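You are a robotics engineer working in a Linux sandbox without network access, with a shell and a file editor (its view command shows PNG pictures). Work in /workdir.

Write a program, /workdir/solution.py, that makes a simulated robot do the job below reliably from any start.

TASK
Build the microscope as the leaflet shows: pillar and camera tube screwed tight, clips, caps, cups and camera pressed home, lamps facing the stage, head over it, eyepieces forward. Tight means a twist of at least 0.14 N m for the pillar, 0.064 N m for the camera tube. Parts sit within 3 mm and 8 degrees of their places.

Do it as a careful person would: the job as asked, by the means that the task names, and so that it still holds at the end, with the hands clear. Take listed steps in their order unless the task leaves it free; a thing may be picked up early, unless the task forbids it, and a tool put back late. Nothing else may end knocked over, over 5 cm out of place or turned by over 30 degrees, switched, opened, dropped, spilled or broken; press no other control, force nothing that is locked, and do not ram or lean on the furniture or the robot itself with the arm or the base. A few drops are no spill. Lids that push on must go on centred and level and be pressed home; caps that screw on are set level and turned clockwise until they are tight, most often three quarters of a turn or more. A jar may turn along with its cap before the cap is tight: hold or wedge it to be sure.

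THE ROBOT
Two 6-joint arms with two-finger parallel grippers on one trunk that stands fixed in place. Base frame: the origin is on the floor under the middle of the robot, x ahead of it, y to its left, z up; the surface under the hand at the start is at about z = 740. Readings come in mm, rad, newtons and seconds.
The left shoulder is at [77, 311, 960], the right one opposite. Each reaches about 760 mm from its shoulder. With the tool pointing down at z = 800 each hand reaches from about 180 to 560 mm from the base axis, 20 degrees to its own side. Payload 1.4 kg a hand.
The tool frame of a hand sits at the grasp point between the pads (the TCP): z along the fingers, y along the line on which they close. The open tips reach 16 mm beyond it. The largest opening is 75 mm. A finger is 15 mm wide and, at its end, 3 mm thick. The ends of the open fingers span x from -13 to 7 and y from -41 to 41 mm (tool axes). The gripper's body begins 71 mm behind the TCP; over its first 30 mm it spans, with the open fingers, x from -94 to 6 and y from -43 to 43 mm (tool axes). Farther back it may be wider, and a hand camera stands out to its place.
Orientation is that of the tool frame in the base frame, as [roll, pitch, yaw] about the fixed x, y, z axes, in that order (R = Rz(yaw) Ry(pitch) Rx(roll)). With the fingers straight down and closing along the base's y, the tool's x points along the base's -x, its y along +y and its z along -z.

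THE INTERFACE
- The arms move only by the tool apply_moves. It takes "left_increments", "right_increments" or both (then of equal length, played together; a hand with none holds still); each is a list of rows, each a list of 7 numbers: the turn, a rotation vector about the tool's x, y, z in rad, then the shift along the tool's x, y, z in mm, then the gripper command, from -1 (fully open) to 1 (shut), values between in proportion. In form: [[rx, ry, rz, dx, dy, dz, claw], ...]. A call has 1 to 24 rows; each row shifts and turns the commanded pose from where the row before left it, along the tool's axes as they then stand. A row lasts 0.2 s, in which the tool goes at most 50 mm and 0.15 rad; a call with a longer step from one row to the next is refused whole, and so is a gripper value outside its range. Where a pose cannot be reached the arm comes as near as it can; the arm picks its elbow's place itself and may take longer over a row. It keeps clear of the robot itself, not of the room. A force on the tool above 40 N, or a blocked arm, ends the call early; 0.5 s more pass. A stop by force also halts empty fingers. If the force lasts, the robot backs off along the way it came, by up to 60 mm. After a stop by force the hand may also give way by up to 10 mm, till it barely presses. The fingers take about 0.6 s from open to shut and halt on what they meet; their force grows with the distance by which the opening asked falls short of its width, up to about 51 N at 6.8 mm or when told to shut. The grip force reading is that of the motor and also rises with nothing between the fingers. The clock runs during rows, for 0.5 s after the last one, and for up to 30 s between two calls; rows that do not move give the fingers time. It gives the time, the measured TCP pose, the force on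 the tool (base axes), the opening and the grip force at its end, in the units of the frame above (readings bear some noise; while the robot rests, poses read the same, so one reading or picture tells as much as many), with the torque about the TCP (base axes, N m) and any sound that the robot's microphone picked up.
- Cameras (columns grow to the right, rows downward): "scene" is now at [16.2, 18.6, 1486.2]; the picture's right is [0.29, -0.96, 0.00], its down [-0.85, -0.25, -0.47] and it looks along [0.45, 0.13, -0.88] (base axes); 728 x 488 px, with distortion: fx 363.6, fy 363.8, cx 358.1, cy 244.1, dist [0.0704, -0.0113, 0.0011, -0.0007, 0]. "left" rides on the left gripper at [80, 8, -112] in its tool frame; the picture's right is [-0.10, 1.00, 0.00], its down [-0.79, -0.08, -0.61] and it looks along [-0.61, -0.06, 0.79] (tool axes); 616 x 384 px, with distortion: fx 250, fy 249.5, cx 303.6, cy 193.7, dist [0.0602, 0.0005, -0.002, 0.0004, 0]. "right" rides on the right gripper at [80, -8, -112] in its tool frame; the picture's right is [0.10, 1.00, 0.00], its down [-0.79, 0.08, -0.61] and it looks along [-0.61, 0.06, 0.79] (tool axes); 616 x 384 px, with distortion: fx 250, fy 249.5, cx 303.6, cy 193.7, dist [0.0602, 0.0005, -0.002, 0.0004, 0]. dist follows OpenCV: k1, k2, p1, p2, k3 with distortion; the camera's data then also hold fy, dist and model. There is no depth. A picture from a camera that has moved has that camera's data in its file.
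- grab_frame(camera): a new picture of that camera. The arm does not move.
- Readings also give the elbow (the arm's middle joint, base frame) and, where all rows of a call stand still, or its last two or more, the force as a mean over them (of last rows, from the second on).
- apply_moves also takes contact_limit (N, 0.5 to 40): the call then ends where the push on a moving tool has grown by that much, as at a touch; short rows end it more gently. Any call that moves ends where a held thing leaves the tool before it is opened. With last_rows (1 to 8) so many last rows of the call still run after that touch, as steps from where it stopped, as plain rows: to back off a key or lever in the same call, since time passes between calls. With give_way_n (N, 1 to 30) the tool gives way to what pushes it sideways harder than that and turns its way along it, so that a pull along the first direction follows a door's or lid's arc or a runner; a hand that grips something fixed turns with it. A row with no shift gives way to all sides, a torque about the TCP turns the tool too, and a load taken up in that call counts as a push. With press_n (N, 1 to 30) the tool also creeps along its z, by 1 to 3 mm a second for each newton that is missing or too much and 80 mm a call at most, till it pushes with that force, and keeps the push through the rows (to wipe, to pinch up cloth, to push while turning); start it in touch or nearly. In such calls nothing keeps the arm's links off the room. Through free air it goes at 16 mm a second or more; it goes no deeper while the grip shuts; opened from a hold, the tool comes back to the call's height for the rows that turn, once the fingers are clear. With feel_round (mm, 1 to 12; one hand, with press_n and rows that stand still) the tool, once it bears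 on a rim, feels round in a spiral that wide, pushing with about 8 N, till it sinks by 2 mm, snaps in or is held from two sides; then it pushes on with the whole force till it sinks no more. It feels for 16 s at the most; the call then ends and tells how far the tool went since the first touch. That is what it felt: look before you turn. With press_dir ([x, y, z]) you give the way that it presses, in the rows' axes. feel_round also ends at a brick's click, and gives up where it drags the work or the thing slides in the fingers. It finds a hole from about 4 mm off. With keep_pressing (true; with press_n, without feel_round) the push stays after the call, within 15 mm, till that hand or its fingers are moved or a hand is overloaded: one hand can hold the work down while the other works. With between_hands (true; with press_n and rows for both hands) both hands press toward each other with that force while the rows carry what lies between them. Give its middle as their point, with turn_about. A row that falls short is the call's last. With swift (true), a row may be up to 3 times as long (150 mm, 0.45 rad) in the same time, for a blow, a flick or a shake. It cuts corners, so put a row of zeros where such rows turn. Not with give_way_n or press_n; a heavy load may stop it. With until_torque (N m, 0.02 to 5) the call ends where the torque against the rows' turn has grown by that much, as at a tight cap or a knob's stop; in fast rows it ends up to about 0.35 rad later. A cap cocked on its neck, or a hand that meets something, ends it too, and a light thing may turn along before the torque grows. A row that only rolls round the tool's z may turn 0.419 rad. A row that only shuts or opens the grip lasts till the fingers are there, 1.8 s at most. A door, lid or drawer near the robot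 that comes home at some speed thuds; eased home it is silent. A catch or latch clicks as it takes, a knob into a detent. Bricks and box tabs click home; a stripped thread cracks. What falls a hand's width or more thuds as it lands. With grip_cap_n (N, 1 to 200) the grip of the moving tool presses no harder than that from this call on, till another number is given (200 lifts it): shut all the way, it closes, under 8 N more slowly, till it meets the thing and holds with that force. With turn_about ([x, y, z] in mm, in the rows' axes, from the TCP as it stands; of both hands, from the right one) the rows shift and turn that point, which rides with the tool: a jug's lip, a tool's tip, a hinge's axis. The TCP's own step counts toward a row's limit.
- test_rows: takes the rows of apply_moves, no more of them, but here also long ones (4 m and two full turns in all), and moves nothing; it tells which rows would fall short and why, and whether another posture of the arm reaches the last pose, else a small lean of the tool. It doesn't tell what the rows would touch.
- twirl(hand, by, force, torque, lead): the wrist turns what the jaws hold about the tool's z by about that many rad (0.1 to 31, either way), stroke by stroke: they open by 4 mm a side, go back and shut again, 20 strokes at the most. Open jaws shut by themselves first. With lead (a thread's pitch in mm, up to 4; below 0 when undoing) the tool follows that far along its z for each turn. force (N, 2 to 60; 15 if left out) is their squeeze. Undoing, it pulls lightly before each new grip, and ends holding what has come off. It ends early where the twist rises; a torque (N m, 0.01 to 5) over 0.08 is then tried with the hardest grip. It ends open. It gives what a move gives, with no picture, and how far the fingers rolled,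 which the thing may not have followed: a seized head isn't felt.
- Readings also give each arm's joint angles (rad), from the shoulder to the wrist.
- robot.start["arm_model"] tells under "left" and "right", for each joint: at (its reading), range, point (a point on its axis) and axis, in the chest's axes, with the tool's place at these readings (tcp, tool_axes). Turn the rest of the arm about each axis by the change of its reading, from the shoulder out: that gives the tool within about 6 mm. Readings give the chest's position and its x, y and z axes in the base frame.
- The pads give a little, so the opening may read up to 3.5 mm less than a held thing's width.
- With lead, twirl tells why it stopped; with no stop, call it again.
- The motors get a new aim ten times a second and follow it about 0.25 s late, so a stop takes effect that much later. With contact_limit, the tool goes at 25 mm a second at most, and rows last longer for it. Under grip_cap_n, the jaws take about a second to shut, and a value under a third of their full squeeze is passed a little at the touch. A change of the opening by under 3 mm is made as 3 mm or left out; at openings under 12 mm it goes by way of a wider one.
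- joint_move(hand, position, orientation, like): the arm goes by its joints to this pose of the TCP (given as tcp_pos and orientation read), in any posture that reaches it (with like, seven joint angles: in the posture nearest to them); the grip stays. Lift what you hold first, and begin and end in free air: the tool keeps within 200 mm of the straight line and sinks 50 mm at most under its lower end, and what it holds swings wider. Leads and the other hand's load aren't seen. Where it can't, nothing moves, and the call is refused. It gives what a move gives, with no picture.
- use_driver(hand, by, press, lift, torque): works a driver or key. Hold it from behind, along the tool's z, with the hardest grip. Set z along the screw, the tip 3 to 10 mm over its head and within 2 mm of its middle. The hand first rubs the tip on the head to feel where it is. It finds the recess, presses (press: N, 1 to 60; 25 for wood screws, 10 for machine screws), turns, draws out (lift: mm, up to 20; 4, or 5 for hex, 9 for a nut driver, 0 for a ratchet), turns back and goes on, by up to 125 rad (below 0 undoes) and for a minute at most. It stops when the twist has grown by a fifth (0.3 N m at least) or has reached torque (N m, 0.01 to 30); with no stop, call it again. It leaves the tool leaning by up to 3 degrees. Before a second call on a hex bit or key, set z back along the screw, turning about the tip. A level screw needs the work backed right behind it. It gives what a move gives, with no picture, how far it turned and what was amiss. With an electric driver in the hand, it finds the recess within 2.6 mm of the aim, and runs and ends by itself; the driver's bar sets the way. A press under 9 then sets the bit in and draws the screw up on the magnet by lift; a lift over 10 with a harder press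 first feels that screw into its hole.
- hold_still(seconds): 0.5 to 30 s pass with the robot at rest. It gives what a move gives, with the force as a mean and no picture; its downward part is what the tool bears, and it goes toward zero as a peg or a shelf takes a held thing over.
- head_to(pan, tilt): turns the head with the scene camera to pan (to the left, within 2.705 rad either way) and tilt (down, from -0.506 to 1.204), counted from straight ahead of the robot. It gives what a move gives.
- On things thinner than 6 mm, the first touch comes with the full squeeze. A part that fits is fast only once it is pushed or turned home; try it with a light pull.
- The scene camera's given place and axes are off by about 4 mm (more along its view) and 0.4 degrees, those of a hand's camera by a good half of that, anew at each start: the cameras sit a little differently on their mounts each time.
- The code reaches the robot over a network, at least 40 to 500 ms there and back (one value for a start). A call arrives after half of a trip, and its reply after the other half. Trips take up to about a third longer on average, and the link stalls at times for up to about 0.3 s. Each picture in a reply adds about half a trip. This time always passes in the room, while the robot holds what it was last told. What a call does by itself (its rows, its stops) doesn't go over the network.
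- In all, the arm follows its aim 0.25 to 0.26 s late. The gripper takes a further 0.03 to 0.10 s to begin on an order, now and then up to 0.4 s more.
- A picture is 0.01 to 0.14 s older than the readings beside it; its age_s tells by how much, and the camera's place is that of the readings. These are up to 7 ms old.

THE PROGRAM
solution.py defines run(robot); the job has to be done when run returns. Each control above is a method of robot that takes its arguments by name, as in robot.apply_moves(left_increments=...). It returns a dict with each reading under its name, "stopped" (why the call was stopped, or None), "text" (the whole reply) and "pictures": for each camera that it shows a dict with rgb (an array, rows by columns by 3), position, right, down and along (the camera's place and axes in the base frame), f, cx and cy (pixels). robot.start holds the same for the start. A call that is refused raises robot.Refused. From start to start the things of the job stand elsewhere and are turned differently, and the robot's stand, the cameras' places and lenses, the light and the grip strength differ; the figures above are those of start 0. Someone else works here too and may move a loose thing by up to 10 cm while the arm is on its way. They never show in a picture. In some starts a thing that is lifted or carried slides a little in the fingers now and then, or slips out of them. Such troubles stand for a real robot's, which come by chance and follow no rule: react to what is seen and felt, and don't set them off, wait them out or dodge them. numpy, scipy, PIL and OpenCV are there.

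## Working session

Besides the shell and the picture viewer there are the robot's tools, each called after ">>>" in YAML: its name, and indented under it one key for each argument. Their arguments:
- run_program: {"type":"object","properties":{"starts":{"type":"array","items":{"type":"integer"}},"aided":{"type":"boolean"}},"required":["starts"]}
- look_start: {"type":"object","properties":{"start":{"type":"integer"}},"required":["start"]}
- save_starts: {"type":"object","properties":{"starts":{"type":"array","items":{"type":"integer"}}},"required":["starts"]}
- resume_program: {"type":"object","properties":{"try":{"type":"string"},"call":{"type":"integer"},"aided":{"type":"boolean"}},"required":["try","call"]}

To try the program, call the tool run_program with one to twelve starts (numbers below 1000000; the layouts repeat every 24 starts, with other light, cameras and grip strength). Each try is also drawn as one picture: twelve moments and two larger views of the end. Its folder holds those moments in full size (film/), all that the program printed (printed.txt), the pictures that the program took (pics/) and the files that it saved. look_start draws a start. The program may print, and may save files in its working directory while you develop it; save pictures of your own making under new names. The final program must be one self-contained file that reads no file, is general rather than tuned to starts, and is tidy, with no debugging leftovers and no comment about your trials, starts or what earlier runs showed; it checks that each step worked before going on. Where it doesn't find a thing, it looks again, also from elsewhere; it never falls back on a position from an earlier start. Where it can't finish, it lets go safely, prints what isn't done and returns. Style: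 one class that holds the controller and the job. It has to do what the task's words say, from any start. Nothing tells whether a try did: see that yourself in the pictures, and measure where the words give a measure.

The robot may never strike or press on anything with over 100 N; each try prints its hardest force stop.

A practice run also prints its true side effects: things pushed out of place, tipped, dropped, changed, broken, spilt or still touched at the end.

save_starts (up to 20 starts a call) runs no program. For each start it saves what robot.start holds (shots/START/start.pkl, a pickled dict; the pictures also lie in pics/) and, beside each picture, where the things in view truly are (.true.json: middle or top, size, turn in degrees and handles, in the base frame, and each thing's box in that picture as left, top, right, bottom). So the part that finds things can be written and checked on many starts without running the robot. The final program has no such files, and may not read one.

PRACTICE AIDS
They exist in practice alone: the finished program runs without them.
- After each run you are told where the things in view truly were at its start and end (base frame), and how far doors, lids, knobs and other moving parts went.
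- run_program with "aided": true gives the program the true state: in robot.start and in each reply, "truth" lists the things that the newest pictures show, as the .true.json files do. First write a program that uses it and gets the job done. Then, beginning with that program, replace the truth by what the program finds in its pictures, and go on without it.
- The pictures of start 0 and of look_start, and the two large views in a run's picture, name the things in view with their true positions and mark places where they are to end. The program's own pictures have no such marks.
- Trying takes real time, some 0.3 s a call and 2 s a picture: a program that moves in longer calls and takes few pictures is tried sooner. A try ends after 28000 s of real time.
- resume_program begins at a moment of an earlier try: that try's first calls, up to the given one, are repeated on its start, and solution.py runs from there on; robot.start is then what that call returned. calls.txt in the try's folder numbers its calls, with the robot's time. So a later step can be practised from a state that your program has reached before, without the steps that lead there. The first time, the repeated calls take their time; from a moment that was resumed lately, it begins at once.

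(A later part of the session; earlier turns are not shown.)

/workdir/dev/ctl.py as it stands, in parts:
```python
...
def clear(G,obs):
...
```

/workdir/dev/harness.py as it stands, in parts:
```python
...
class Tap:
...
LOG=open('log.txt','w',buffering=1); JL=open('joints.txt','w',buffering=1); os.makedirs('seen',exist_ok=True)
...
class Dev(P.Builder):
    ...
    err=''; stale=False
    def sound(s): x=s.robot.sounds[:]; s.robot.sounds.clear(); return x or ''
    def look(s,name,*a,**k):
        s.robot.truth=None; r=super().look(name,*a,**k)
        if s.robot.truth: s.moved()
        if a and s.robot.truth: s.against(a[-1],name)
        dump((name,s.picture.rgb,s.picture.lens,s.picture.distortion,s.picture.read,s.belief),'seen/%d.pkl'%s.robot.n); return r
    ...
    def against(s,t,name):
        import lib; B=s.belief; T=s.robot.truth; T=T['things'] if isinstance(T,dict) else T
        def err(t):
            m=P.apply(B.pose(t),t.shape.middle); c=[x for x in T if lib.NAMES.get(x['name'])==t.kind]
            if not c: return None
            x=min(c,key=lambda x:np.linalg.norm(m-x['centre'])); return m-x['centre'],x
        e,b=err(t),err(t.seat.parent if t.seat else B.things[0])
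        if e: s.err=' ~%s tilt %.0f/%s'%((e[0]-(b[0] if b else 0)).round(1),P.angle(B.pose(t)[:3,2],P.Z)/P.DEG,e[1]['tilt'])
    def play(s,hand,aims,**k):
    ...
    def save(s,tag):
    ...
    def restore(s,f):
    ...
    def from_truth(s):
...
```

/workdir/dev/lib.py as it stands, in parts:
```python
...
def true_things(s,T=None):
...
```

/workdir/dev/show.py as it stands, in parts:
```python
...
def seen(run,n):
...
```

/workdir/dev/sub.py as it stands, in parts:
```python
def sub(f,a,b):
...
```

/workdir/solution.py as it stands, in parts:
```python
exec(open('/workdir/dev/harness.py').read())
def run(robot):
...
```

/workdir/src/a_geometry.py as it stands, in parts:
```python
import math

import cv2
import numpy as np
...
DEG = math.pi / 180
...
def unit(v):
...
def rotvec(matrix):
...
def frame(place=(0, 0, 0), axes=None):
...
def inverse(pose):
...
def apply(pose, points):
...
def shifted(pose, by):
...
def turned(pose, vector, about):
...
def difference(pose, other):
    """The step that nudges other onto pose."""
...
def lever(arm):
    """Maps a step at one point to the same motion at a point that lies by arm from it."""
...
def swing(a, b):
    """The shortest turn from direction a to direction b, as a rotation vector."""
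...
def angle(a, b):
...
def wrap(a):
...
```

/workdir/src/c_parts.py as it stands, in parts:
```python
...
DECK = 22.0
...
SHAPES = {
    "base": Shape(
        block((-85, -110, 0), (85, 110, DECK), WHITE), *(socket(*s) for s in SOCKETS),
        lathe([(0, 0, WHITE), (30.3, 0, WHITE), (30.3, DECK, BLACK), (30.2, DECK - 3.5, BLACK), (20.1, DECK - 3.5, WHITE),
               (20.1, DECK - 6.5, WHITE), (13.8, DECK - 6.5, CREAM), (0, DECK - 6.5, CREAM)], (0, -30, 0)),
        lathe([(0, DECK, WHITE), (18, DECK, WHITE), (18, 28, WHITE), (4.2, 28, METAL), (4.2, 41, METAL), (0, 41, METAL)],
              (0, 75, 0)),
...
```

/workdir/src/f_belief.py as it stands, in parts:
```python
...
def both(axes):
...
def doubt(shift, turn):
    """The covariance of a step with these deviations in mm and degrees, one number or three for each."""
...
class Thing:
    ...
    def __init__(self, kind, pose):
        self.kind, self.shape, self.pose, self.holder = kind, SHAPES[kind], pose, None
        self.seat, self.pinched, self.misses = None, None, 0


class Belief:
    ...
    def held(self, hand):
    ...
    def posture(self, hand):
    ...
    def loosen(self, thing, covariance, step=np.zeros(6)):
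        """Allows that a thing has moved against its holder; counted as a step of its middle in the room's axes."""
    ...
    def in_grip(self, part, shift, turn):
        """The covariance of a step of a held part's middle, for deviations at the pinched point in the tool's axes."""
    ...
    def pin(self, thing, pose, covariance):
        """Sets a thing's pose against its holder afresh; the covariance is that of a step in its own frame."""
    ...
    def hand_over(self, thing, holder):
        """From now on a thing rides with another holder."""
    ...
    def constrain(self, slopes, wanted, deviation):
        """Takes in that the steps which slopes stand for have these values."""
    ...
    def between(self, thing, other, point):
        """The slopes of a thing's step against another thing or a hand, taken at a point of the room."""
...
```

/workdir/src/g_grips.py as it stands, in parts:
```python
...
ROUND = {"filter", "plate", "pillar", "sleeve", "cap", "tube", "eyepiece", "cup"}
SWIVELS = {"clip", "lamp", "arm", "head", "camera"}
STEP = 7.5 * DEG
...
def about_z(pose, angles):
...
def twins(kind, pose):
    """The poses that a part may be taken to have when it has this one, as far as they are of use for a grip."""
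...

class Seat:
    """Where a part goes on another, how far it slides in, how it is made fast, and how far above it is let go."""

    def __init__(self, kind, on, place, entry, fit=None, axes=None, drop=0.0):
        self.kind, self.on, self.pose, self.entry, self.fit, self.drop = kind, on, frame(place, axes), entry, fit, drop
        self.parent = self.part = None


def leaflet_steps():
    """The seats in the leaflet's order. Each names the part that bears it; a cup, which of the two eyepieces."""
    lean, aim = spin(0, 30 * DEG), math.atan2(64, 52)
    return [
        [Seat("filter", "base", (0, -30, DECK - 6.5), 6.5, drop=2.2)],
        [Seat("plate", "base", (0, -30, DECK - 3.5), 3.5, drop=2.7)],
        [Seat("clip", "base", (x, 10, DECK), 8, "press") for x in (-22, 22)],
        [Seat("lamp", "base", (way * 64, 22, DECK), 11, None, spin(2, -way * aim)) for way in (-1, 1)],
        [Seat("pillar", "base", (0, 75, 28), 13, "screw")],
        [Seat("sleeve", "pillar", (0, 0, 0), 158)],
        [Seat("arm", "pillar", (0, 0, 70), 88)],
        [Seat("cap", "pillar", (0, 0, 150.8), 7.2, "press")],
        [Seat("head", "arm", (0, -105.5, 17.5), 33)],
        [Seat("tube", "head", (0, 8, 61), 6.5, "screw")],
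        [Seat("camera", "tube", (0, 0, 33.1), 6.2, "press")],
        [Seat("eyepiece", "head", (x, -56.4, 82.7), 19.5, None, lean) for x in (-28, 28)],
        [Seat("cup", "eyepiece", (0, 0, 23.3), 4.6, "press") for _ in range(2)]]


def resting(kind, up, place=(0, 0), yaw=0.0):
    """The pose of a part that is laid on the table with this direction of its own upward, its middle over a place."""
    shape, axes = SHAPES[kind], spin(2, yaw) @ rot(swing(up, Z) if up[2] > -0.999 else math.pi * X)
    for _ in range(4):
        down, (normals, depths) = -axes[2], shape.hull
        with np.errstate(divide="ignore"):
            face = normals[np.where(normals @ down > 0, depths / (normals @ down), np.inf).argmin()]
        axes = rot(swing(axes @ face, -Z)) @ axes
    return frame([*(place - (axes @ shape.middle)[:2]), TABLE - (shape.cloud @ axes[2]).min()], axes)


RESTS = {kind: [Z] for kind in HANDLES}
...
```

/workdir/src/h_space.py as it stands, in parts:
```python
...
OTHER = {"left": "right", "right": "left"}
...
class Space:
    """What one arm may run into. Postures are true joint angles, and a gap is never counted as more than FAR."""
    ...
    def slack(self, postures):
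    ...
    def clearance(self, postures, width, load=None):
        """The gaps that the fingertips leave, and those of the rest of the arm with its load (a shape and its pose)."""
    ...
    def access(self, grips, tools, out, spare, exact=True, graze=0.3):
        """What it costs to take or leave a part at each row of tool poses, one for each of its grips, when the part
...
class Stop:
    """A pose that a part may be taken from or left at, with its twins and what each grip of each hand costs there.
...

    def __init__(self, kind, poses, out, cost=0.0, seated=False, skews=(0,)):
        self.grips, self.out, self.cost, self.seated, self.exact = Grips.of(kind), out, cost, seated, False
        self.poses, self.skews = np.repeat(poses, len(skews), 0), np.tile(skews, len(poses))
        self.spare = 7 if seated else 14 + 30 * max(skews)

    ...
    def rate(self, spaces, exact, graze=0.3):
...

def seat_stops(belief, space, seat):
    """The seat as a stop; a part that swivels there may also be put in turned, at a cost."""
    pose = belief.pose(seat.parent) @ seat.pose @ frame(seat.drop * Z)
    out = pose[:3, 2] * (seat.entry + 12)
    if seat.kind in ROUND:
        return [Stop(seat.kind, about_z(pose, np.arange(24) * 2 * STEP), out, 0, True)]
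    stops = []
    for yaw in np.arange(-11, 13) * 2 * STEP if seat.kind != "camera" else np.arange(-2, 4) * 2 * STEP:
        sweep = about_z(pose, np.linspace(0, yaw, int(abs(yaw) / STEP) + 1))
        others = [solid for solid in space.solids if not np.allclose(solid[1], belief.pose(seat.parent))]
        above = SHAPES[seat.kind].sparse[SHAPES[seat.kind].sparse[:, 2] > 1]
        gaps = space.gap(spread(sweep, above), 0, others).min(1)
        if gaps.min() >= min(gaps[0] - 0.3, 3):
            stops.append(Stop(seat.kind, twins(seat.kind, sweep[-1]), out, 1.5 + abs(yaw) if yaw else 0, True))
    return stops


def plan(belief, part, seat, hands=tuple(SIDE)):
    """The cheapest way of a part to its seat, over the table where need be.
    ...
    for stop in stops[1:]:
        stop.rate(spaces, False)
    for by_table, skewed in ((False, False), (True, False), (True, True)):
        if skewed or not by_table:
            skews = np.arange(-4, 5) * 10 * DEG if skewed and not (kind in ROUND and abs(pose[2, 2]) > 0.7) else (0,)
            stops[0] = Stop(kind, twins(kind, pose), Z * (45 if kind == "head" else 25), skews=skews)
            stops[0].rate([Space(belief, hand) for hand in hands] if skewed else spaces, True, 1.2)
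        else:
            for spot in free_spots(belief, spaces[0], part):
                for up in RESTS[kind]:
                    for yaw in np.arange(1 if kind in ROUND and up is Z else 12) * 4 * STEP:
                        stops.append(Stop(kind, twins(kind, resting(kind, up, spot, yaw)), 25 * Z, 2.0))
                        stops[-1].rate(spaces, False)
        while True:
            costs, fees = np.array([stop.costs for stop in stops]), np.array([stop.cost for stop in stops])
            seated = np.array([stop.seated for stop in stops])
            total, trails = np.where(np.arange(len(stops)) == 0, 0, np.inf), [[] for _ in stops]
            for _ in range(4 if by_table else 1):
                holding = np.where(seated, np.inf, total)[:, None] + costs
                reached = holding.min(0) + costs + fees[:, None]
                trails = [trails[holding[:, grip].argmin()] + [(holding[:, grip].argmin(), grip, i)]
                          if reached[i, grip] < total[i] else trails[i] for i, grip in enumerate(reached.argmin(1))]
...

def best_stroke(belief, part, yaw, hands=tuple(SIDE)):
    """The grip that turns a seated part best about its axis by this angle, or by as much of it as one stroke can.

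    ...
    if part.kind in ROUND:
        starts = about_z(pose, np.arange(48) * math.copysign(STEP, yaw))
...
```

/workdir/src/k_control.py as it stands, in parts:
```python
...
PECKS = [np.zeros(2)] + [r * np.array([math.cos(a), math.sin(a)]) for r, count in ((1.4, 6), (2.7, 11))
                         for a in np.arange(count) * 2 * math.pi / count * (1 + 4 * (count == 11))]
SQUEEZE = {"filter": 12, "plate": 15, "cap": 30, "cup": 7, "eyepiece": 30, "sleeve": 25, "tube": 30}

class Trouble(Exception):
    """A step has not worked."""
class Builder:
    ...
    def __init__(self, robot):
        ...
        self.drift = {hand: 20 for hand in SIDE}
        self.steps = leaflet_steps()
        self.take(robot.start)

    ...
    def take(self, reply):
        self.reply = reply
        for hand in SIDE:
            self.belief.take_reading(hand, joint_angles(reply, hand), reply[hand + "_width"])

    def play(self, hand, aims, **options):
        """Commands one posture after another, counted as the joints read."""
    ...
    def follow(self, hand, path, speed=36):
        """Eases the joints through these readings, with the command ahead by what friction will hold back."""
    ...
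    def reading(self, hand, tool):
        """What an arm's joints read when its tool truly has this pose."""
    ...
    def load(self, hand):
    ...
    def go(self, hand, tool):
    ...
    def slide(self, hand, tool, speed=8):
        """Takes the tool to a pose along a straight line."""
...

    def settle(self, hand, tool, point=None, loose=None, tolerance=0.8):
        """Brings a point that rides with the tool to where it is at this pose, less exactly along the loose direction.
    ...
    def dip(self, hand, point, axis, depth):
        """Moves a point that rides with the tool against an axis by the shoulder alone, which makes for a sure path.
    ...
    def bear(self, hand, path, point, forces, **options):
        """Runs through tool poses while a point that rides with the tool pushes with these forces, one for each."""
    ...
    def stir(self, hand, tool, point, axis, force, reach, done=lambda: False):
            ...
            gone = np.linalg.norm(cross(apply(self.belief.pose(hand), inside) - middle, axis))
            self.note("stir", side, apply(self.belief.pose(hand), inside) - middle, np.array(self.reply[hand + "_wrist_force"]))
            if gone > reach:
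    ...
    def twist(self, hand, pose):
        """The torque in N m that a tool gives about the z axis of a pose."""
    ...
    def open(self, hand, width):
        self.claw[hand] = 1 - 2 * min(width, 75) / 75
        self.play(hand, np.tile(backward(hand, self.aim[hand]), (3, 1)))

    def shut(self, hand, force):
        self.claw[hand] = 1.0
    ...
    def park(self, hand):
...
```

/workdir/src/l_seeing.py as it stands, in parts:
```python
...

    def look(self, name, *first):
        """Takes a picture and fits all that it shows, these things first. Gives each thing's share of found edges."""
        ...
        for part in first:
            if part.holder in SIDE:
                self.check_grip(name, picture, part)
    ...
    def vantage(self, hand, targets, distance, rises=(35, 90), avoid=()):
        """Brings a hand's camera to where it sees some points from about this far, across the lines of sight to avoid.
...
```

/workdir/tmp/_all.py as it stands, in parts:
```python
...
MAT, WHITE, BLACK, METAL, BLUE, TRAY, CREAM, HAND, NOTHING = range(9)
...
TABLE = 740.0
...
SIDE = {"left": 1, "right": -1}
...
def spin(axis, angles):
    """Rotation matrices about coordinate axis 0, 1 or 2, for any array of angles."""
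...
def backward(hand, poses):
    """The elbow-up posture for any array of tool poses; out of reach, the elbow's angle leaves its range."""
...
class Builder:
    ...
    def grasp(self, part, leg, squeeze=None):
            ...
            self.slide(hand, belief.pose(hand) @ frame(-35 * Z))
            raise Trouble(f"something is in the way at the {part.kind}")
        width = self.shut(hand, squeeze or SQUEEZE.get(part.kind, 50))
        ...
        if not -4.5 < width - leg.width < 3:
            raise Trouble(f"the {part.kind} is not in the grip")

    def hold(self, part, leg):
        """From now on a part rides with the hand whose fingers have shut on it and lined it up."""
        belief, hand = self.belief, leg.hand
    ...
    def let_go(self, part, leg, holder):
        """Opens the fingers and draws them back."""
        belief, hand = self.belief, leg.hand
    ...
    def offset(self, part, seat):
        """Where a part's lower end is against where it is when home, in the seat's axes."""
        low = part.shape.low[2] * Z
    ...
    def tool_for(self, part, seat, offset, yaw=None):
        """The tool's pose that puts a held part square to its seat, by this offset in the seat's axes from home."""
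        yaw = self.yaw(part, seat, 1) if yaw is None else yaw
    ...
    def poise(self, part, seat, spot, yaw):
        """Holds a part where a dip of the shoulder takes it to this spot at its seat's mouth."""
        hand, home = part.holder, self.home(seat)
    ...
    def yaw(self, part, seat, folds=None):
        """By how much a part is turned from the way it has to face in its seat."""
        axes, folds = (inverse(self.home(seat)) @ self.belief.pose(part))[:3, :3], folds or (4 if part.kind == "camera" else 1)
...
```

>>> resume_program:
  try: "029_start0"
  call: 669
  aided: true

```text
start 0: the program ran to its end; ended at 1480 s after 116 calls; force stops 0; side effects: none; picture: runs/030_start0/film.png
truly, at the start (base frame, mm): microscope base middle [455.0, 130.0, 760.0], turned -91.0 degrees; blue filter middle [314.0, 537.0, 755.0], turned -90.0 degrees; stage plate middle [314.0, 457.0, 756.0], turned -90.0 degrees; spot lamp middle [461.0, 598.0, 748.0], turned 132.0 degrees; spot lamp middle [235.0, 143.0, 748.0], turned -15.0 degrees; spacer sleeve middle [605.0, 297.0, 775.0], turned -25.0 degrees; focus arm middle [490.0, 438.0, 763.0], turned -2.0 degrees; microscope head middle [485.0, -49.0, 809.0], turned 69.0 degrees; eyepiece middle [302.0, 34.0, 763.0], turned 71.0 degrees; eyepiece middle [384.0, -10.0, 763.0], turned -113.0 degrees; stage clip middle [406.0, 409.0, 745.0], turned 124.0 degrees; stage clip middle [226.0, 595.0, 745.0], turned 94.0 degrees; pillar middle [528.0, -152.0, 824.0], turned -92.0 degrees; pillar cap middle [332.0, -241.0, 748.0], turned 20.0 degrees; camera tube middle [488.0, -306.0, 755.0], turned -148.0 degrees; microscope camera middle [364.0, -180.0, 758.0], turned 8.0 degrees
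truly, at the end (base frame, mm): microscope base middle [455.0, 131.0, 760.0], turned -91.0 degrees; stage plate middle [425.0, 131.0, 761.0], turned 130.0 degrees; spot lamp middle [450.0, 236.0, 747.0], turned -74.0 degrees; spot lamp middle [482.0, 47.0, 764.0], turned 64.0 degrees; spacer sleeve middle [605.0, 297.0, 775.0], turned -25.0 degrees; focus arm middle [490.0, 438.0, 763.0], turned -2.0 degrees; microscope head middle [485.0, -49.0, 807.0], turned 68.0 degrees; eyepiece middle [302.0, 34.0, 763.0], turned 71.0 degrees; eyepiece middle [384.0, -10.0, 763.0], turned -113.0 degrees; stage clip middle [456.0, 166.0, 765.0], turned -144.0 degrees; stage clip middle [453.0, 119.0, 766.0], turned -131.0 degrees; pillar middle [530.0, 129.0, 849.0], turned -105.0 degrees; pillar cap middle [332.0, -241.0, 748.0], turned 20.0 degrees; camera tube middle [488.0, -306.0, 755.0], turned -148.0 degrees; microscope camera middle [364.0, -180.0, 758.0], turned 8.0 degrees; eye cup middle [426.0, -227.0, 747.0], turned 99.0 degrees
```

```bash
cd /workdir; cat $(ls -d runs/* | tail -1)/log.txt | grep -v "look \|SAVED" | cut -c1-170
```

```text
679 grasp miss [0.2 0.2 0.5|-0.1 0.3 0.3]
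680 width 21.60 22.00
687 15 11.00 21.60 lag -0.1 twist -0.037 lag -0.3 twist -0.050 ((760.00 -91.00) (851.00 -113.00)) [0.1 0.3 -0.9|-0.1 0.2 -0.0]
694 15 12.30 21.60 lag 0.3 twist -0.068 lag -0.2 twist -0.043 ((760.00 -91.00) (850.00 105.00)) [0.0 0.7 -1.7|0.0 0.2 -0.0]
701 15 15.00 21.20 lag 0.3 twist -0.068 lag -0.2 twist 0.007 ((760.00 -91.00) (849.00 -35.00)) [-0.5 -0.3 -2.2|-0.2 0.3 -0.0]
708 15 13.40 21.20 lag 0.6 twist -0.156 lag -0.0 twist -0.148 ((760.00 -91.00) (849.00 -99.00)) [-0.5 -0.3 -2.2|-0.2 0.2 -0.2]
715 15 14.00 21.60 lag 0.8 twist -0.196 lag 0.1 twist -0.080 ((760.00 -91.00) (849.00 -104.00)) [-0.0 1.0 -0.3|0.1 0.2 -0.0]
722 15 13.40 21.60 lag 0.7 twist -0.209 lag -0.1 twist -0.105 ((760.00 -91.00) (849.00 -104.00)) [-0.5 0.4 -1.8|0.1 0.4 -0.1]
729 15 12.90 21.60 lag 0.6 twist -0.169 lag -0.1 twist -0.077 ((760.00 -91.00) (849.00 -104.00)) [-0.4 -0.8 -1.5|0.2 0.5 -0.3]
736 6 5.50 21.60 lag 0.5 twist -0.111 lag -0.0 twist -0.056 ((760.00 -91.00) (849.00 -104.00)) [-0.6 -0.3 -2.2|0.2 0.3 -0.2]
743 10 10.20 21.60 lag 0.8 twist -0.146 lag -0.3 twist -0.001 ((760.00 -91.00) (849.00 -104.00)) [0.3 -0.0 -2.5|0.1 0.4 -0.1]
750 15 14.20 21.60 lag 0.9 twist -0.186 lag -0.2 twist -0.095 ((760.00 -91.00) (849.00 -104.00)) [0.9 -1.0 -1.7|-0.1 0.4 -0.4]
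757 20 18.60 21.20 lag 1.1 twist -0.214 lag -0.3 twist -0.134 ((760.00 -91.00) (849.00 -104.00)) [1.7 -0.8 -2.6|0.0 0.3 -0.1]
764 30 28.80 21.20 lag 1.7 twist -0.442 lag 0.0 twist -0.190 ((760.00 -91.00) (849.00 -104.00)) [1.0 -0.5 -2.5|-0.0 0.6 -0.2]
771 40 37.60 21.20 lag 1.5 twist -0.370 lag -0.2 twist -0.194 ((760.00 -91.00) (849.00 -104.00)) [0.2 -1.5 -3.0|-0.1 0.4 -0.0]
778 50 51.50 20.90 lag 2.1 twist -0.488 lag 0.1 twist -0.266 ((760.00 -91.00) (849.00 -104.00)) [0.6 -1.4 -2.7|0.0 0.3 0.1]
785 50 50.80 20.90 lag 2.1 twist -0.518 lag 0.0 twist -0.304 ((760.00 -91.00) (849.00 -105.00)) [1.5 -1.0 -2.6|0.1 0.4 -0.5]
```

```bash
cd /workdir
ls runs/030_start0/pics | tail -3; ls runs/030_start0/film; cd dev; python - <<'EOF'
import cv2,glob,numpy as np
fs=sorted(glob.glob('/workdir/runs/030_start0/pics/*.png')); print(len(fs))
a=cv2.imread(fs[-1])[::-1,::-1]; b=cv2.imread(sorted(glob.glob('/workdir/runs/029_start0/pics/*.png'))[-20])[::-1,::-1]
cv2.imwrite('/workdir/tmp/m.png',np.hstack([cv2.resize(x[150:384,200:420],None,fx=2.5,fy=2.5,interpolation=cv2.INTER_CUBIC) for x in (b,a)]))
EOF
```

```text
845_left.png
852_left.json
852_left.png
00_939s.png
01_990s.png
02_1042s.png
03_1042s.png
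04_1099s.png
05_1157s.png
06_1219s.png
07_1284s.png
08_1352s.png
09_1352s.png
10_1429s.png
11_1480s.png
18
```

View /workdir/tmp/m.png

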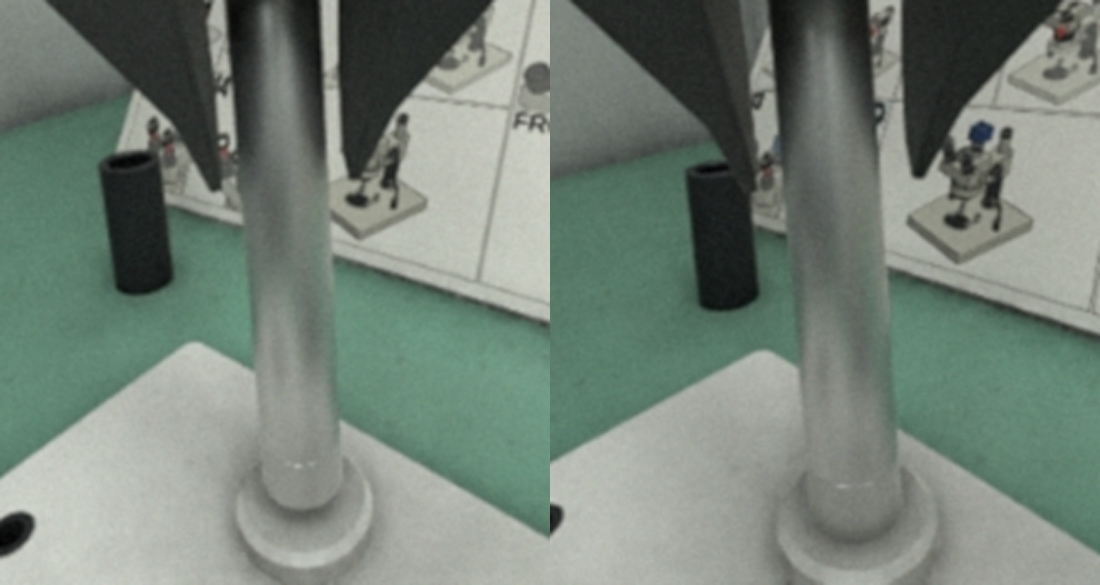

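```bash
cd /workdir/dev; python - <<'EOF'
from sub import *
sub('src/c_parts.py','(18, 28, WHITE), (4.2, 28, METAL), (4.2, 41, METAL), (0, 41, METAL)','(18, 30, WHITE), (4.2, 30, METAL), (4.2, 40.5, METAL), (0, 40.5, METAL)')
f='src/g_grips.py'
between(f,'class Seat:','def resting(','''class Seat:
    """Where a part goes on another and how it is made fast.

    It slides in by entry, of which it goes free under a light push; it finds its way in from catch off, may then
    lean by so many degrees, and is let go at drop above its place."""

    def __init__(self, kind, on, place, entry, free, catch, lean, fit=None, axes=None, drop=0.0):
        self.kind, self.on, self.pose, self.fit = kind, on, frame(place, axes), fit
        self.entry, self.free, self.catch, self.lean, self.drop = entry, free, catch, lean, drop
        self.parent, self.part, self.fast = None, None, False


def leaflet_steps():
    """The seats in the leaflet's order. Each names the kind of part that bears it."""
    lean, aim = spin(0, 30 * DEG), math.atan2(64, 52)
    return [
        [Seat("filter", "base", (0, -30, DECK - 6.5), 6.5, 1.2, 1, 0.3, drop=2.2)],
        [Seat("plate", "base", (0, -30, DECK - 3.5), 3.5, 0.8, 1, 0.3, drop=2.7)],
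        [Seat("clip", "base", (x, 10, DECK), 8, 4.5, 1, 1.5, "press") for x in (-22, 22)],
        [Seat("lamp", "base", (way * 64, 22, DECK), 11, 5, 1.2, 3, None, spin(2, -way * aim)) for way in (-1, 1)],
        [Seat("pillar", "base", (0, 75, 30), 10.5, 4, 1.2, 0.3, "screw")],
        [Seat("sleeve", "pillar", (0, 0, 0), 158, 5, 3, 0.5)],
        [Seat("arm", "pillar", (0, 0, 70), 88, 5, 3, 1.2)],
        [Seat("cap", "pillar", (0, 0, 150.8), 7.2, 3, 1.2, 1, "press")],
        [Seat("head", "arm", (0, -105.5, 17.5), 33, 7, 3.5, 0.7)],
        [Seat("tube", "head", (0, 8, 61), 6.5, 3, 1.2, 0.5, "screw")],
        [Seat("camera", "tube", (0, 0, 33.1), 6.2, 3, 1.2, 1, "press")],
        [Seat("eyepiece", "head", (x, -56.4, 82.7), 19.5, 5, 1.2, 1.5, None, lean) for x in (-28, 28)],
        [Seat("cup", "eyepiece", (0, 0, 23.3), 4.6, 2, 1.2, 2, "press") for _ in range(2)]]


''')
f='src/h_space.py'
sub(f,'''    def __init__(self, kind, poses, out, cost=0.0, seated=False, skews=(0,)):
''','''    def __init__(self, kind, poses, out, cost=0.0, seated=False, skews=(0,)):
''')
sub(f,'''def seat_stops(''','''def table_stops(belief, space, part):
    """The ways to lay a part on free places of the mat."""
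    return [Stop(part.kind, twins(part.kind, resting(part.kind, up, spot, yaw)), 25 * Z, 2.0)
            for spot in free_spots(belief, space, part) for up in RESTS[part.kind]
            for yaw in np.arange(1 if part.kind in ROUND and up is Z else 12) * 4 * STEP]


def seat_stops(''')
between(f,'            for spot in free_spots(belief, spaces[0], part):','        while True:','''            for stop in table_stops(belief, spaces[0], part):
                stop.rate(spaces, False)
                stops.append(stop)
''')
sub(f,'''def best_stroke(''','''def best_goal(belief, part, stops):
    """The cost, the stop and the pose at which a held part is best left, with the grip as it truly is."""
    space, tool = Space(belief, part.holder), inverse(part.pose)
    grip = SimpleNamespace(costs=np.zeros(1), widths=np.array([belief.width[part.holder] + 1]))
    best = (np.inf, None, None)
    for stop in stops:
        poses = stop.poses
        if part.kind in ROUND and abs(poses[0, 2, 2]) < 0.7:
            poses = about_z(poses[0], np.arange(48) * STEP)
            poses = poses[np.abs((poses @ tool)[:, 2, 1]) < 0.3]
        if len(poses):
            costs = space.access(grip, (poses @ tool)[:, None], stop.out, stop.spare, graze=1.2)[:, 0] + stop.cost
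            if costs.min() < best[0]:
                best = costs.min(), stop, poses[costs.argmin()]
    return best


def best_stroke(''')
sub('src/a_geometry.py','import math\n','import math\nfrom types import SimpleNamespace\n')
sub('src/f_belief.py','self.seat, self.pinched, self.misses = None, None, 0','self.seat, self.pinched, self.turns = None, None, 0.0')
f='src/k_control.py'
sub(f,'''        self.reply = reply
''','''        self.reply = reply
        self.heard += [line for line in reply["text"].splitlines() if line.startswith("heard")]
''')
sub(f,'self.steps = leaflet_steps()','self.steps, self.heard = leaflet_steps(), []')
sub(f,'''SQUEEZE = {"filter": 12, "plate": 15, "cap": 30, "cup": 7, "eyepiece": 30, "sleeve": 25, "tube": 30}''',
'''SQUEEZE = {"filter": 12, "plate": 15, "cap": 35, "cup": 15, "eyepiece": 30, "sleeve": 25, "tube": 30}
SCREWS = {"pillar": SimpleNamespace(squeeze=35, press=2, twist=0.21, turns=4, lead=1.5),
          "tube": SimpleNamespace(squeeze=16, press=6, twist=0.15, turns=3, lead=1.0)}
ASKEW = {"clip": 4 * DEG, "lamp": 4 * DEG, "arm": 1.3 * DEG, "head": 3 * DEG, "camera": 5 * DEG}''')
sub(f,'''        self.claw[hand] = 1 - 2 * min(width, 75) / 75
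        self.play(hand, np.tile(backward(hand, self.aim[hand]), (3, 1)))
''','''        self.claw[hand] = 1 - 2 * min(width, 75) / 75
        if abs(self.belief.width[hand] - min(width, 75)) > 1.5:
            self.play(hand, np.tile(backward(hand, self.aim[hand]), (3, 1)))
''')
sub(f,'''    def settle(''','''    def withdraw(self, hand, *steps):
        """Shifts the tool by the first of these steps, or of their halves, that the arm reaches and that leaves most room."""
        belief, space = self.belief, Space(self.belief, hand)
        tools = np.array([[shifted(belief.pose(hand), share * scale * step) for share in (0.25, 0.5, 1)]
                          for scale in (1, 0.5) for step in steps])
        postures = space.postures(tools)
        room = np.minimum(*space.clearance(postures, belief.width[hand], self.load(hand)))
        merit = np.minimum(room.min(1), 0) + 0.05 * np.minimum(room[:, -1], 10) - 0.4 * np.arange(len(tools))
        self.slide(hand, tools[(merit - 100 * (space.slack(postures).min(1) < 0)).argmax(), -1], 12)

    def settle(''')
f='src/l_seeing.py'
sub(f,'''    def look(self, name, *first):''','''    def look(self, name, *first, slides=True):''')
sub(f,'if part.holder in SIDE:','if part.holder in SIDE and slides:')
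EOF
cat > ../src/m_job.py <<'EOF'
    # ------------------------------------------------------------ taking and leaving parts

    def grasp(self, part, leg, squeeze=None):
        """Takes a part with a leg's grip, after a close look at it and at what lies round it."""
        belief, hand, width = self.belief, leg.hand, min(leg.width + leg.start.spare, 75)
        self.park(OTHER[hand])
        self.claw[hand] = max(self.claw[hand], 1 - 2 * width / 75)
        self.go(hand, belief.pose(part) @ leg.take @ frame(-35 * Z))
        self.open(hand, width)
        self.review(hand, part)
        self.slide(hand, belief.pose(part) @ leg.take @ frame(-14 * Z))
        self.review(hand, part, wide=False)
        tool = belief.pose(part) @ leg.take
        self.settle(hand, tool @ frame(-5 * Z), tolerance=2.5)
        miss = self.settle(hand, tool, tolerance=1.0 if part.shape.radius < 32 or part.kind in ("plate", "lamp") else 2.0)
        if np.linalg.norm(miss[:3]) > 5:
            raise Trouble(f"something is in the way at the {part.kind}")
        width = self.shut(hand, squeeze or SQUEEZE.get(part.kind, 50))
        self.note("grasp", part.kind, miss, width, leg.width)
        if not -4.5 < width - leg.width < 3:
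            self.open(hand, leg.width + leg.start.spare)
            if part.seat is None:
                belief.loosen(part, doubt((4, 4, 1), (3, 3, 12)))
            raise Trouble(f"the {part.kind} is not in the grip")

    def hold(self, part, leg):
        """From now on a part rides with the hand whose fingers have shut on it and lined it up."""
        belief, hand = self.belief, leg.hand
        belief.hand_over(part, hand)
        part.pose = turned(part.pose, swing(part.pose[:3, :3] @ leg.grip[:3, 1], Y), apply(part.pose, leg.point))
        part.pose = shifted(part.pose, -apply(part.pose, leg.point)[1] * Y)
        part.pinched, self.gripped = leg.point, belief.width[hand]
        belief.loosen(part, belief.in_grip(part, (0.6, 20, 0.6), (20, 2, 20)))
        slopes = both(belief.pose(hand)).T @ belief.between(part, hand, apply(belief.pose(part), leg.point))
        belief.constrain(slopes[[1, 3, 5]], np.zeros(3), np.array([0.3, 0.012, 0.012]))
        if part.kind in ("clip", "lamp"):
            roll = lever(belief.pose(part)[:3, :3] @ (part.shape.middle - leg.point))[:, 3:] @ belief.pose(part)[:3, 2]
            belief.loosen(part, np.outer(roll, roll) * (2 * DEG) ** 2)

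    def pick_up(self, part, leg):
        self.grasp(part, leg)
        self.hold(part, leg)
        self.slide(leg.hand, shifted(self.belief.pose(leg.hand), leg.start.out))
        self.check_hold(part)

    def check_hold(self, part):
        share = self.look(part.holder, part)[part]
        self.note("held", share, self.belief.width[part.holder])
        if self.belief.width[part.holder] < 0.5 * self.gripped:
            raise Trouble(f"the {part.kind} has slipped out")

    def let_go(self, hand, spare):
        """Opens the fingers and draws them back."""
        tool = self.belief.pose(hand)
        self.open(hand, self.belief.width[hand] + spare + 1)
        self.withdraw(hand, -35 * tool[:3, 2], 35 * unit(Z - tool[:3, 2]), 35 * Z)

    def set_down(self, part, stop, goal):
        belief, hand = self.belief, part.holder
        self.go(hand, shifted(goal, 22 * Z) @ inverse(part.pose))
        self.check_hold(part)
        self.review(hand)
        self.slide(hand, shifted(goal, 5 * Z) @ inverse(part.pose))
        self.settle(hand, shifted(goal, 3 * Z) @ inverse(part.pose), tolerance=2)
        low = apply(belief.pose(part), part.shape.cloud)
        low = low[low[:, 2].argmin()]
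        self.dip(hand, low, Z, low[2] - TABLE + 0.5)
        pose = belief.pose(part)
        self.note("down", difference(pose, goal))
        belief.hand_over(part, None)
        belief.pin(part, frame([*pose[:2, 3], goal[2, 3]], goal[:3, :3]), np.zeros((6, 6)))
        belief.loosen(part, doubt((2.5, 2.5, 0.4), (1.5, 1.5, 5)))
        self.let_go(hand, stop.spare)
        self.review(hand, part, wide=False)

    def put_aside(self, part):
        """Lays a held part on a free place of the mat."""
        belief = self.belief
        _, stop, goal = best_goal(belief, part, table_stops(belief, Space(belief, part.holder), part))
        if stop is None:
            raise Trouble(f"there is no place to lay the {part.kind} down")
        self.set_down(part, stop, goal)

    # ------------------------------------------------------------ putting parts in

    def home(self, seat):
        return self.belief.pose(seat.parent) @ seat.pose

    def tip(self, part):
        return apply(self.belief.pose(part), part.shape.low[2] * Z)

    def offset(self, part, seat):
        """Where a part's lower end is against where it is when home, in the seat's axes."""
        return apply(inverse(self.home(seat)), self.tip(part)) - part.shape.low[2] * Z

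    def yaw(self, part, seat, folds=None):
        """By how much a part is turned from the way it has to face in its seat."""
        axes, folds = (inverse(self.home(seat)) @ self.belief.pose(part))[:3, :3], folds or (4 if part.kind == "camera" else 1)
        return wrap(folds * math.atan2(axes[1, 0] - axes[0, 1], axes[0, 0] + axes[1, 1])) / folds

    def tool_for(self, part, seat, offset, yaw=None):
        """The tool's pose that puts a held part square to its seat, by this offset in the seat's axes from home."""
        yaw = self.yaw(part, seat, 1) if yaw is None else yaw
        return self.home(seat) @ frame(offset, spin(2, yaw)) @ inverse(part.pose)

    def watch(self, part, seat, eyes, slides=True):
        shares = [self.look(eye, seat.parent, part, slides=slides) for eye in eyes]
        slopes = self.belief.between(part, seat.parent, self.tip(part))[:3]
        self.note("watch", [(s[part], s[seat.parent]) for s in shares], self.offset(part, seat), "sd", np.sqrt(np.diag(slopes @ self.belief.covariance @ slopes.T)))
        return max(share[part] or 0 for share in shares)

    def witness(self, hand, seat):
        """Brings the other hand's camera to see a seat's mouth from the side. Gives the cameras that see it."""
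        home = self.home(seat)
        mouth, axis = apply(home, (SHAPES[seat.kind].low[2] + seat.entry) * Z), home[:3, 2]
        sight = unit(mouth - apply(self.belief.pose(hand), [80, 0, -112]))
        targets = [mouth + up * axis + 6 * side for up in (1, 8, 16) for side in (X, Y, -X, -Y)]
        return [hand] if self.vantage(OTHER[hand], targets, 170, (15, 50), [sight, axis]) is None else [OTHER[hand], hand]

    def poise(self, part, seat, spot, yaw):
        """Holds a part where a dip of the shoulder takes it to this spot at its seat's mouth."""
        hand, home = part.holder, self.home(seat)
        fall = self.fall(hand, self.tip(part))
        offset = np.append(spot, seat.entry) + 3.2 * (fall @ home[:3, :3]) / (fall @ home[:3, 2])
        miss = self.settle(hand, self.tool_for(part, seat, offset, yaw), apply(home, offset + part.shape.low[2] * Z),
                           unit(fall), 0.55 * seat.catch)
        self.note("poised", spot, miss)

    def push(self, part, seat, forces):
        """Pushes a held part toward its seat with one force after another. Gives how far it still is from home."""
        tool = self.tool_for(part, seat, self.offset(part, seat) * Z)
        self.bear(part.holder, [tool] * len(forces), self.tip(part), -np.outer(forces, self.home(seat)[:3, 2]))
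        self.note("push", forces[-1], self.offset(part, seat), np.array(self.reply[part.holder + "_wrist_force"]))
        return self.offset(part, seat)[2]

    def enter(self, part, seat, yaw):
        """Brings a held part into the mouth of its seat, trying spot after spot round where it is seen."""
        hand, axis = part.holder, self.home(seat)[:3, 2]
        self.go(hand, self.tool_for(part, seat, (seat.entry + 14) * Z, yaw))
        self.check_hold(part)
        eyes = self.witness(hand, seat)
        self.slide(hand, self.tool_for(part, seat, (seat.entry + 7) * Z, yaw), 4)
        for count, spot in enumerate(PECKS):
            if count % 3 == 0:
                self.watch(part, seat, eyes)
            self.poise(part, seat, spot * seat.catch, yaw)
            self.dip(hand, self.tip(part), axis, self.offset(part, seat)[2] - seat.entry + min(seat.free, 2.8))
            self.note("dipped", seat.entry, self.offset(part, seat))
            if seat.drop or self.push(part, seat, [1, 2, 3, 3]) < seat.entry - 0.55 * seat.free:
                self.watch(part, seat, eyes, slides=not seat.drop)
                if seat.drop or self.offset(part, seat)[2] < seat.entry - 0.4 * seat.free:
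                    return
            self.push(part, seat, [1, 0])
            self.dip(hand, self.tip(part), axis, self.offset(part, seat)[2] - seat.entry - 3)
        raise Trouble(f"the {part.kind} does not go in")

    def lower(self, part, seat, yaw):
        """Slides a held part down to its seat, pushing harder while it sticks."""
        height, force = self.offset(part, seat)[2], 2.0
        while height > 1.2 and force < 15:
            heights = np.linspace(height, max(height - 30, -0.5), 3 + int(min(height, 30) / 5))
            path = [self.tool_for(part, seat, h * Z, yaw) for h in heights]
            self.bear(part.holder, path, self.tip(part), -force * self.home(seat)[:3, 2])
            height, before = self.offset(part, seat)[2], height
            force += 3 if height > (before + heights[-1]) / 2 else 0
            self.note("lowered", force, self.offset(part, seat), np.array(self.reply[part.holder + "_wrist_force"]))
        self.push(part, seat, [force, force + 1, force + 1])
        return self.push(part, seat, [force / 2, 0])

    def press(self, part, seat):
        """Presses a held part toward its seat, harder and harder, till it is heard to snap in."""
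        self.heard.clear()
        before = 3
        for force in range(6, 31, 3):
            self.push(part, seat, np.linspace(before, force, 4)[1:])
            before = force
            if any("snap" in sound or "click" in sound for sound in self.heard):
                seat.fast = True
                break
        self.push(part, seat, np.linspace(before, 0, 5)[1:])

    def leave(self, part, seat, height):
        """Lets go of a part that is in its seat, this far from home, and sees that it stays there."""
        belief, hand = self.belief, part.holder
        pose = seat.pose @ frame(height * Z, spin(2, self.yaw(part, seat, 1) * (part.kind in SWIVELS)))
        part.holder, part.seat, seat.part = seat.parent, seat, part
        belief.pin(part, pose, doubt((0.4, 0.4, 0.4 if seat.fast else 1.5), (seat.lean, seat.lean, 3 * (part.kind in SWIVELS))))
        self.let_go(hand, 7)
        self.confirm(part, seat, hand)

    def confirm(self, part, seat, hand):
        share = self.watch(part, seat, [hand])
        self.note("tilt", angle(part.pose[:3, 2], seat.pose[:3, 2]) / DEG, "yaw", self.yaw(part, seat) / DEG)

    def bring(self, part, seat):
        """Takes a loose part to its seat, by way of the table where the grip has to change, and puts it in."""
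        belief = self.belief
        for _ in range(5):
            cost, legs = plan(belief, part, seat)
            self.note("plan", part.kind, cost, [(leg.hand, np.degrees(angle((leg.goal @ leg.grip)[:3, 2], -Z))) for leg in legs])
            if not legs:
                raise Trouble(f"no hand reaches the {part.kind} and its seat")
            leg = legs[0]
            self.pick_up(part, leg)
            _, stop, goal = best_goal(belief, part, seat_stops(belief, Space(belief, leg.hand), seat) if leg.end.seated else [leg.end])
            if stop is None:
                self.put_aside(part)
            elif stop.seated:
                break
            else:
                self.set_down(part, stop, goal)
        else:
            raise Trouble(f"the {part.kind} cannot be taken the right way")
        yaw, height = rotvec(inverse(self.home(seat)) @ goal)[2], 0.0
        self.enter(part, seat, yaw)
        self.park(OTHER[leg.hand])
        if seat.fit == "press":
            self.press(part, seat)
        elif seat.fit == "screw":
            height = SCREWS[part.kind].turns * SCREWS[part.kind].lead
            self.push(part, seat, [4, 4, 2, 0])
        elif not seat.drop:
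            self.lower(part, seat, yaw)
        self.leave(part, seat, height)

    # ------------------------------------------------------------ turning parts in their seats

    def take_to_turn(self, part, yaw, squeeze=None):
        """Grips a seated part for turning it. Gives the leg, the part's axis as a pose at the pads, and the tool's arc."""
        found = best_stroke(self.belief, part, yaw)
        if found is None:
            raise Trouble(f"no hand can turn the {part.kind}")
        leg, stroke = found
        self.note("stroke", part.kind, leg.hand, yaw / DEG, stroke / DEG, angle((self.belief.pose(part) @ leg.take)[:3, 2], -Z) / DEG, leg.point)
        self.grasp(part, leg, squeeze)
        return leg, self.belief.pose(part) @ frame(leg.point[2] * Z), stroke

    def arc(self, tool, pivot, yaw):
        shares = np.linspace(0, 1, math.ceil(abs(yaw) / 0.125) + 2)
        return [turned(tool, share * yaw * pivot[:3, 2], pivot[:3, 3]) for share in shares]

    def screw(self, part, seat):
        """Turns a part clockwise, stroke by stroke, till the pads slip on it at a twist well above the one asked for."""
        belief, thread = self.belief, SCREWS[part.kind]
        leg, pivot, stroke = self.take_to_turn(part, -200 * DEG, thread.squeeze)
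        hand, down = leg.hand, -pivot[:3, 2]
        arc = self.arc(belief.pose(hand), pivot, stroke)
        while True:
            twists = []
            for half in (arc[:len(arc) // 2], arc[len(arc) // 2:]):
                self.bear(hand, [belief.pose(hand), *half, half[-1], half[-1]], pivot[:3, 3], thread.press * down)
                twists.append(-self.twist(hand, pivot))
            self.bear(hand, [belief.pose(hand)] * 2, pivot[:3, 3], np.zeros(3))
            part.turns -= stroke / (2 * math.pi)
            self.note("twist", twists, part.turns, self.spy(hand))
            seat.fast = np.mean(twists) > thread.twist and part.turns > 0.7 * thread.turns
            if seat.fast or part.turns > thread.turns + 2.5:
                break
            self.open(hand, leg.width + 12)
            self.follow(hand, [self.reading(hand, tool) for tool in [*arc[::-3], arc[0]]], 45)
            self.shut(hand, thread.squeeze)
        belief.pin(part, seat.pose, doubt((0.3, 0.3, 0.3 if seat.fast else 2), (seat.lean, seat.lean, 0)))
        if seat.parent.kind in SWIVELS:
            self.unsettle(seat.parent, 10)
        self.let_go(hand, 9)
        self.confirm(part, seat, hand)
        if not seat.fast:
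            raise Trouble(f"the {part.kind} does not get tight")

    def unsettle(self, part, degrees, yaw=0.0):
        """Allows that a seated part has turned about its axis by about this angle."""
        part.pose = about_z(part.pose, yaw)
        span = self.belief.span(part)
        self.belief.covariance[span, span] += doubt(0.15, (0.3 * part.seat.lean, 0.3 * part.seat.lean, degrees))

    def swivel(self, part, seat):
        """Turns a seated part till it faces as it should."""
        belief = self.belief
        for _ in range(6):
            if abs(self.yaw(part, seat)) < ASKEW[part.kind]:
                return
            leg, pivot, stroke = self.take_to_turn(part, -self.yaw(part, seat))
            hand, tool = leg.hand, belief.pose(leg.hand)
            stroke = min(stroke, -self.yaw(part, seat), key=abs) if abs(stroke) > 20 * DEG else -self.yaw(part, seat)
            done = aim = 0.0
            for _ in range(4):
                arc = self.arc(turned(tool, done * pivot[:3, 2], pivot[:3, 3]), pivot, aim + stroke - 2 * done)
                aim += stroke - done
                self.bear(hand, arc + arc[-1:], pivot[:3, 3], -0.5 * pivot[:3, 2])
                done = rotvec(belief.pose(hand) @ inverse(tool)) @ pivot[:3, 2]
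                self.note("swivel", stroke / DEG, done / DEG, self.twist(hand, pivot))
                if abs(stroke - done) < 0.4 * ASKEW[part.kind]:
                    break
            self.bear(hand, [belief.pose(hand)] * 2, pivot[:3, 3], np.zeros(3))
            self.unsettle(part, 2 + abs(done) / DEG / 15, done)
            self.let_go(hand, 9)
            self.confirm(part, seat, hand)
        raise Trouble(f"the {part.kind} does not face the right way")

    # ------------------------------------------------------------ the job

    def recover(self):
        """Frees both hands after a step that has not worked."""
        belief = self.belief
        for hand in sorted(SIDE, key=lambda hand: belief.held(hand) is not None):
            part = belief.held(hand)
            if part and belief.width[hand] < 0.5 * self.gripped:
                self.lose(part)
            elif part:
                self.withdraw(hand, 25 * Z, 45 * Z)
                self.put_aside(part)
            if min(Space(belief, hand).clearance(belief.posture(hand), belief.width[hand])) < 10:
                self.let_go(hand, 8 * (self.claw[hand] == 1))
            self.park(hand)

    def fill(self, seat):
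        """Gets one seat's part in, fast and facing the right way."""
        if seat.part is None:
            parts = [thing for thing in self.belief.things if thing.kind == seat.kind and thing.seat is None]
            self.bring(min(parts, key=lambda part: plan(self.belief, part, seat)[0] if len(parts) > 1 else 0), seat)
        if seat.fit == "screw" and not seat.fast:
            self.screw(seat.part, seat)
        if seat.kind in SWIVELS:
            self.swivel(seat.part, seat)

    def note(self, *words):
        pass


EOF
python - <<'EOF'
from sub import *
f='dev/harness.py'
between(f,'    def sound(s)','    def look(','''    def review(s,hand,*parts,wide=True):
        r=s.look(hand,*parts)
        if parts: s.note('review',r[parts[0]])
        if s.stale: s.stale=False; raise P.Trouble('something has moved')
    def spy(s,hand):
        s.robot.grab_frame(camera=hand); return [(x['name'][-6:],x['centre'][2],x['yaw']) for x in s.robot.truth if x['name'] in('pillar','camera tube','microscope head','focus arm') and x['centre'][2]>840]
    def lose(s,part): raise SystemError('lost '+part.kind)
''')
sub(f,"s.err=' ~%s tilt %.0f/%s'%(","s.err=' ~%s tilt %.0f/%s yaw %s z %s'%(")
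sub(f,"e[1]['tilt'])","e[1]['tilt'],e[1]['yaw'],e[1]['centre'][2])")
sub(f,"if a and s.robot.truth: s.against(a[-1],name)","if a and s.robot.truth: s.against(a[-1],name)")
EOF
cat > sol_mech.py <<'EOF'
exec(open('/workdir/dev/harness.py').read())
def run(robot):
    b=Dev(Tap(robot)); cfg={}; exec(open('/workdir/dev/cfg.py').read(),cfg)
    if cfg.get('STATE'): b.restore(glob.glob('/workdir/runs/'+cfg['STATE'])[0])
    else: b.from_truth()
    B=b.belief
    try:
        if 'before' in cfg: cfg['before'](b,P,np)
        for n in cfg.get('GROUPS',range(13)):
            for i,seat in enumerate(b.steps[n]):
                ps=[t for t in B.things if t.kind==seat.on and (t.seat or t.kind=='base')]
                if not ps or not [t for t in B.things if t.kind==seat.kind and t.seat in (None,seat)]: continue
                seat.parent=ps[i%len(ps)]
                for k in range(3):
                    try: b.fill(seat); break
                    except P.Trouble as e: b.note('TROUBLE',e); b.recover()
                b.save(seat.kind)
        if 'after' in cfg: cfg['after'](b,P,np)
    except Exception: LOG.write(traceback.format_exc())
EOF
echo "GROUPS=range(4,13)" > cfg.py; cp sol_mech.py ../solution.py; python - <<'EOF'
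from lib import *
for s in range(24):
    T=true_things(s); print(s,[(k,np.round(p[:2,3]).astype(int).tolist(),round(angle(p[:3,2],Z)/DEG)) for k,p,e in T if k in('base','head','arm','cup')],len(T))
EOF
```

```text
0 [('base', [455, 130], 0), ('arm', [492, 497], 0), ('head', [468, -42], 0)] 18
1 [('base', [477, 32], 0), ('arm', [575, 267], 0), ('head', [520, -168], 0)] 18
2 [('base', [466, -17], 0), ('arm', [590, 218], 0), ('head', [509, -205], 0)] 18
3 [('base', [447, 43], 0), ('arm', [504, 388], 0), ('head', [515, -119], 0)] 18
4 [('base', [657, 16], 0), ('arm', [652, 334], 0), ('head', [466, -304], 0)] 18
5 [('base', [593, 158], 0), ('arm', [655, 332], 0), ('head', [793, -164], 0)] 18
6 [('base', [530, 34], 0), ('arm', [614, 314], 0), ('head', [704, -294], 61)] 18
7 [('base', [488, -11], 0), ('arm', [564, 277], 0), ('head', [622, -218], 61)] 18
8 [('base', [531, 135], 0), ('arm', [655, 481], 0), ('head', [794, -234], 0)] 18
9 [('base', [464, 89], 0), ('arm', [554, 427], 0), ('head', [279, 11], 0)] 18
10 [('base', [514, 13], 0), ('arm', [561, 312], 0), ('head', [641, -152], 0)] 18
11 [('base', [532, 56], 0), ('arm', [641, 267], 0), ('head', [663, -136], 61)] 18
12 [('base', [471, 103], 0), ('arm', [501, 359], 0), ('head', [389, -107], 0)] 18
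13 [('base', [598, 166], 0), ('arm', [543, 443], 0), ('head', [455, -204], 0)] 18
14 [('base', [499, 50], 0), ('arm', [539, 351], 0), ('head', [657, -112], 0)] 18
15 [('base', [520, 133], 0), ('arm', [501, 487], 0), ('head', [645, -304], 0)] 18
16 [('base', [539, 66], 0), ('arm', [686, 217], 0), ('head', [778, -183], 90)] 18
17 [('base', [498, 157], 0), ('arm', [615, 307], 0), ('head', [391, 0], 0)] 18
18 [('base', [538, 134], 0), ('arm', [594, 475], 0), ('head', [443, -152], 0)] 18
19 [('base', [444, 136], 0), ('arm', [540, 419], 0), ('head', [661, -64], 61)] 18
20 [('base', [459, -3], 0), ('arm', [548, 265], 0), ('head', [585, -232], 0)] 18
21 [('base', [504, 46], 0), ('arm', [519, 216], 0), ('head', [476, -192], 0)] 18
22 [('base', [477, 65], 0), ('arm', [523, 471], 0), ('head', [711, -251], 0)] 18
23 [('base', [486, 189], 0), ('arm', [566, 482], 0), ('head', [396, -32], 0)] 18
```

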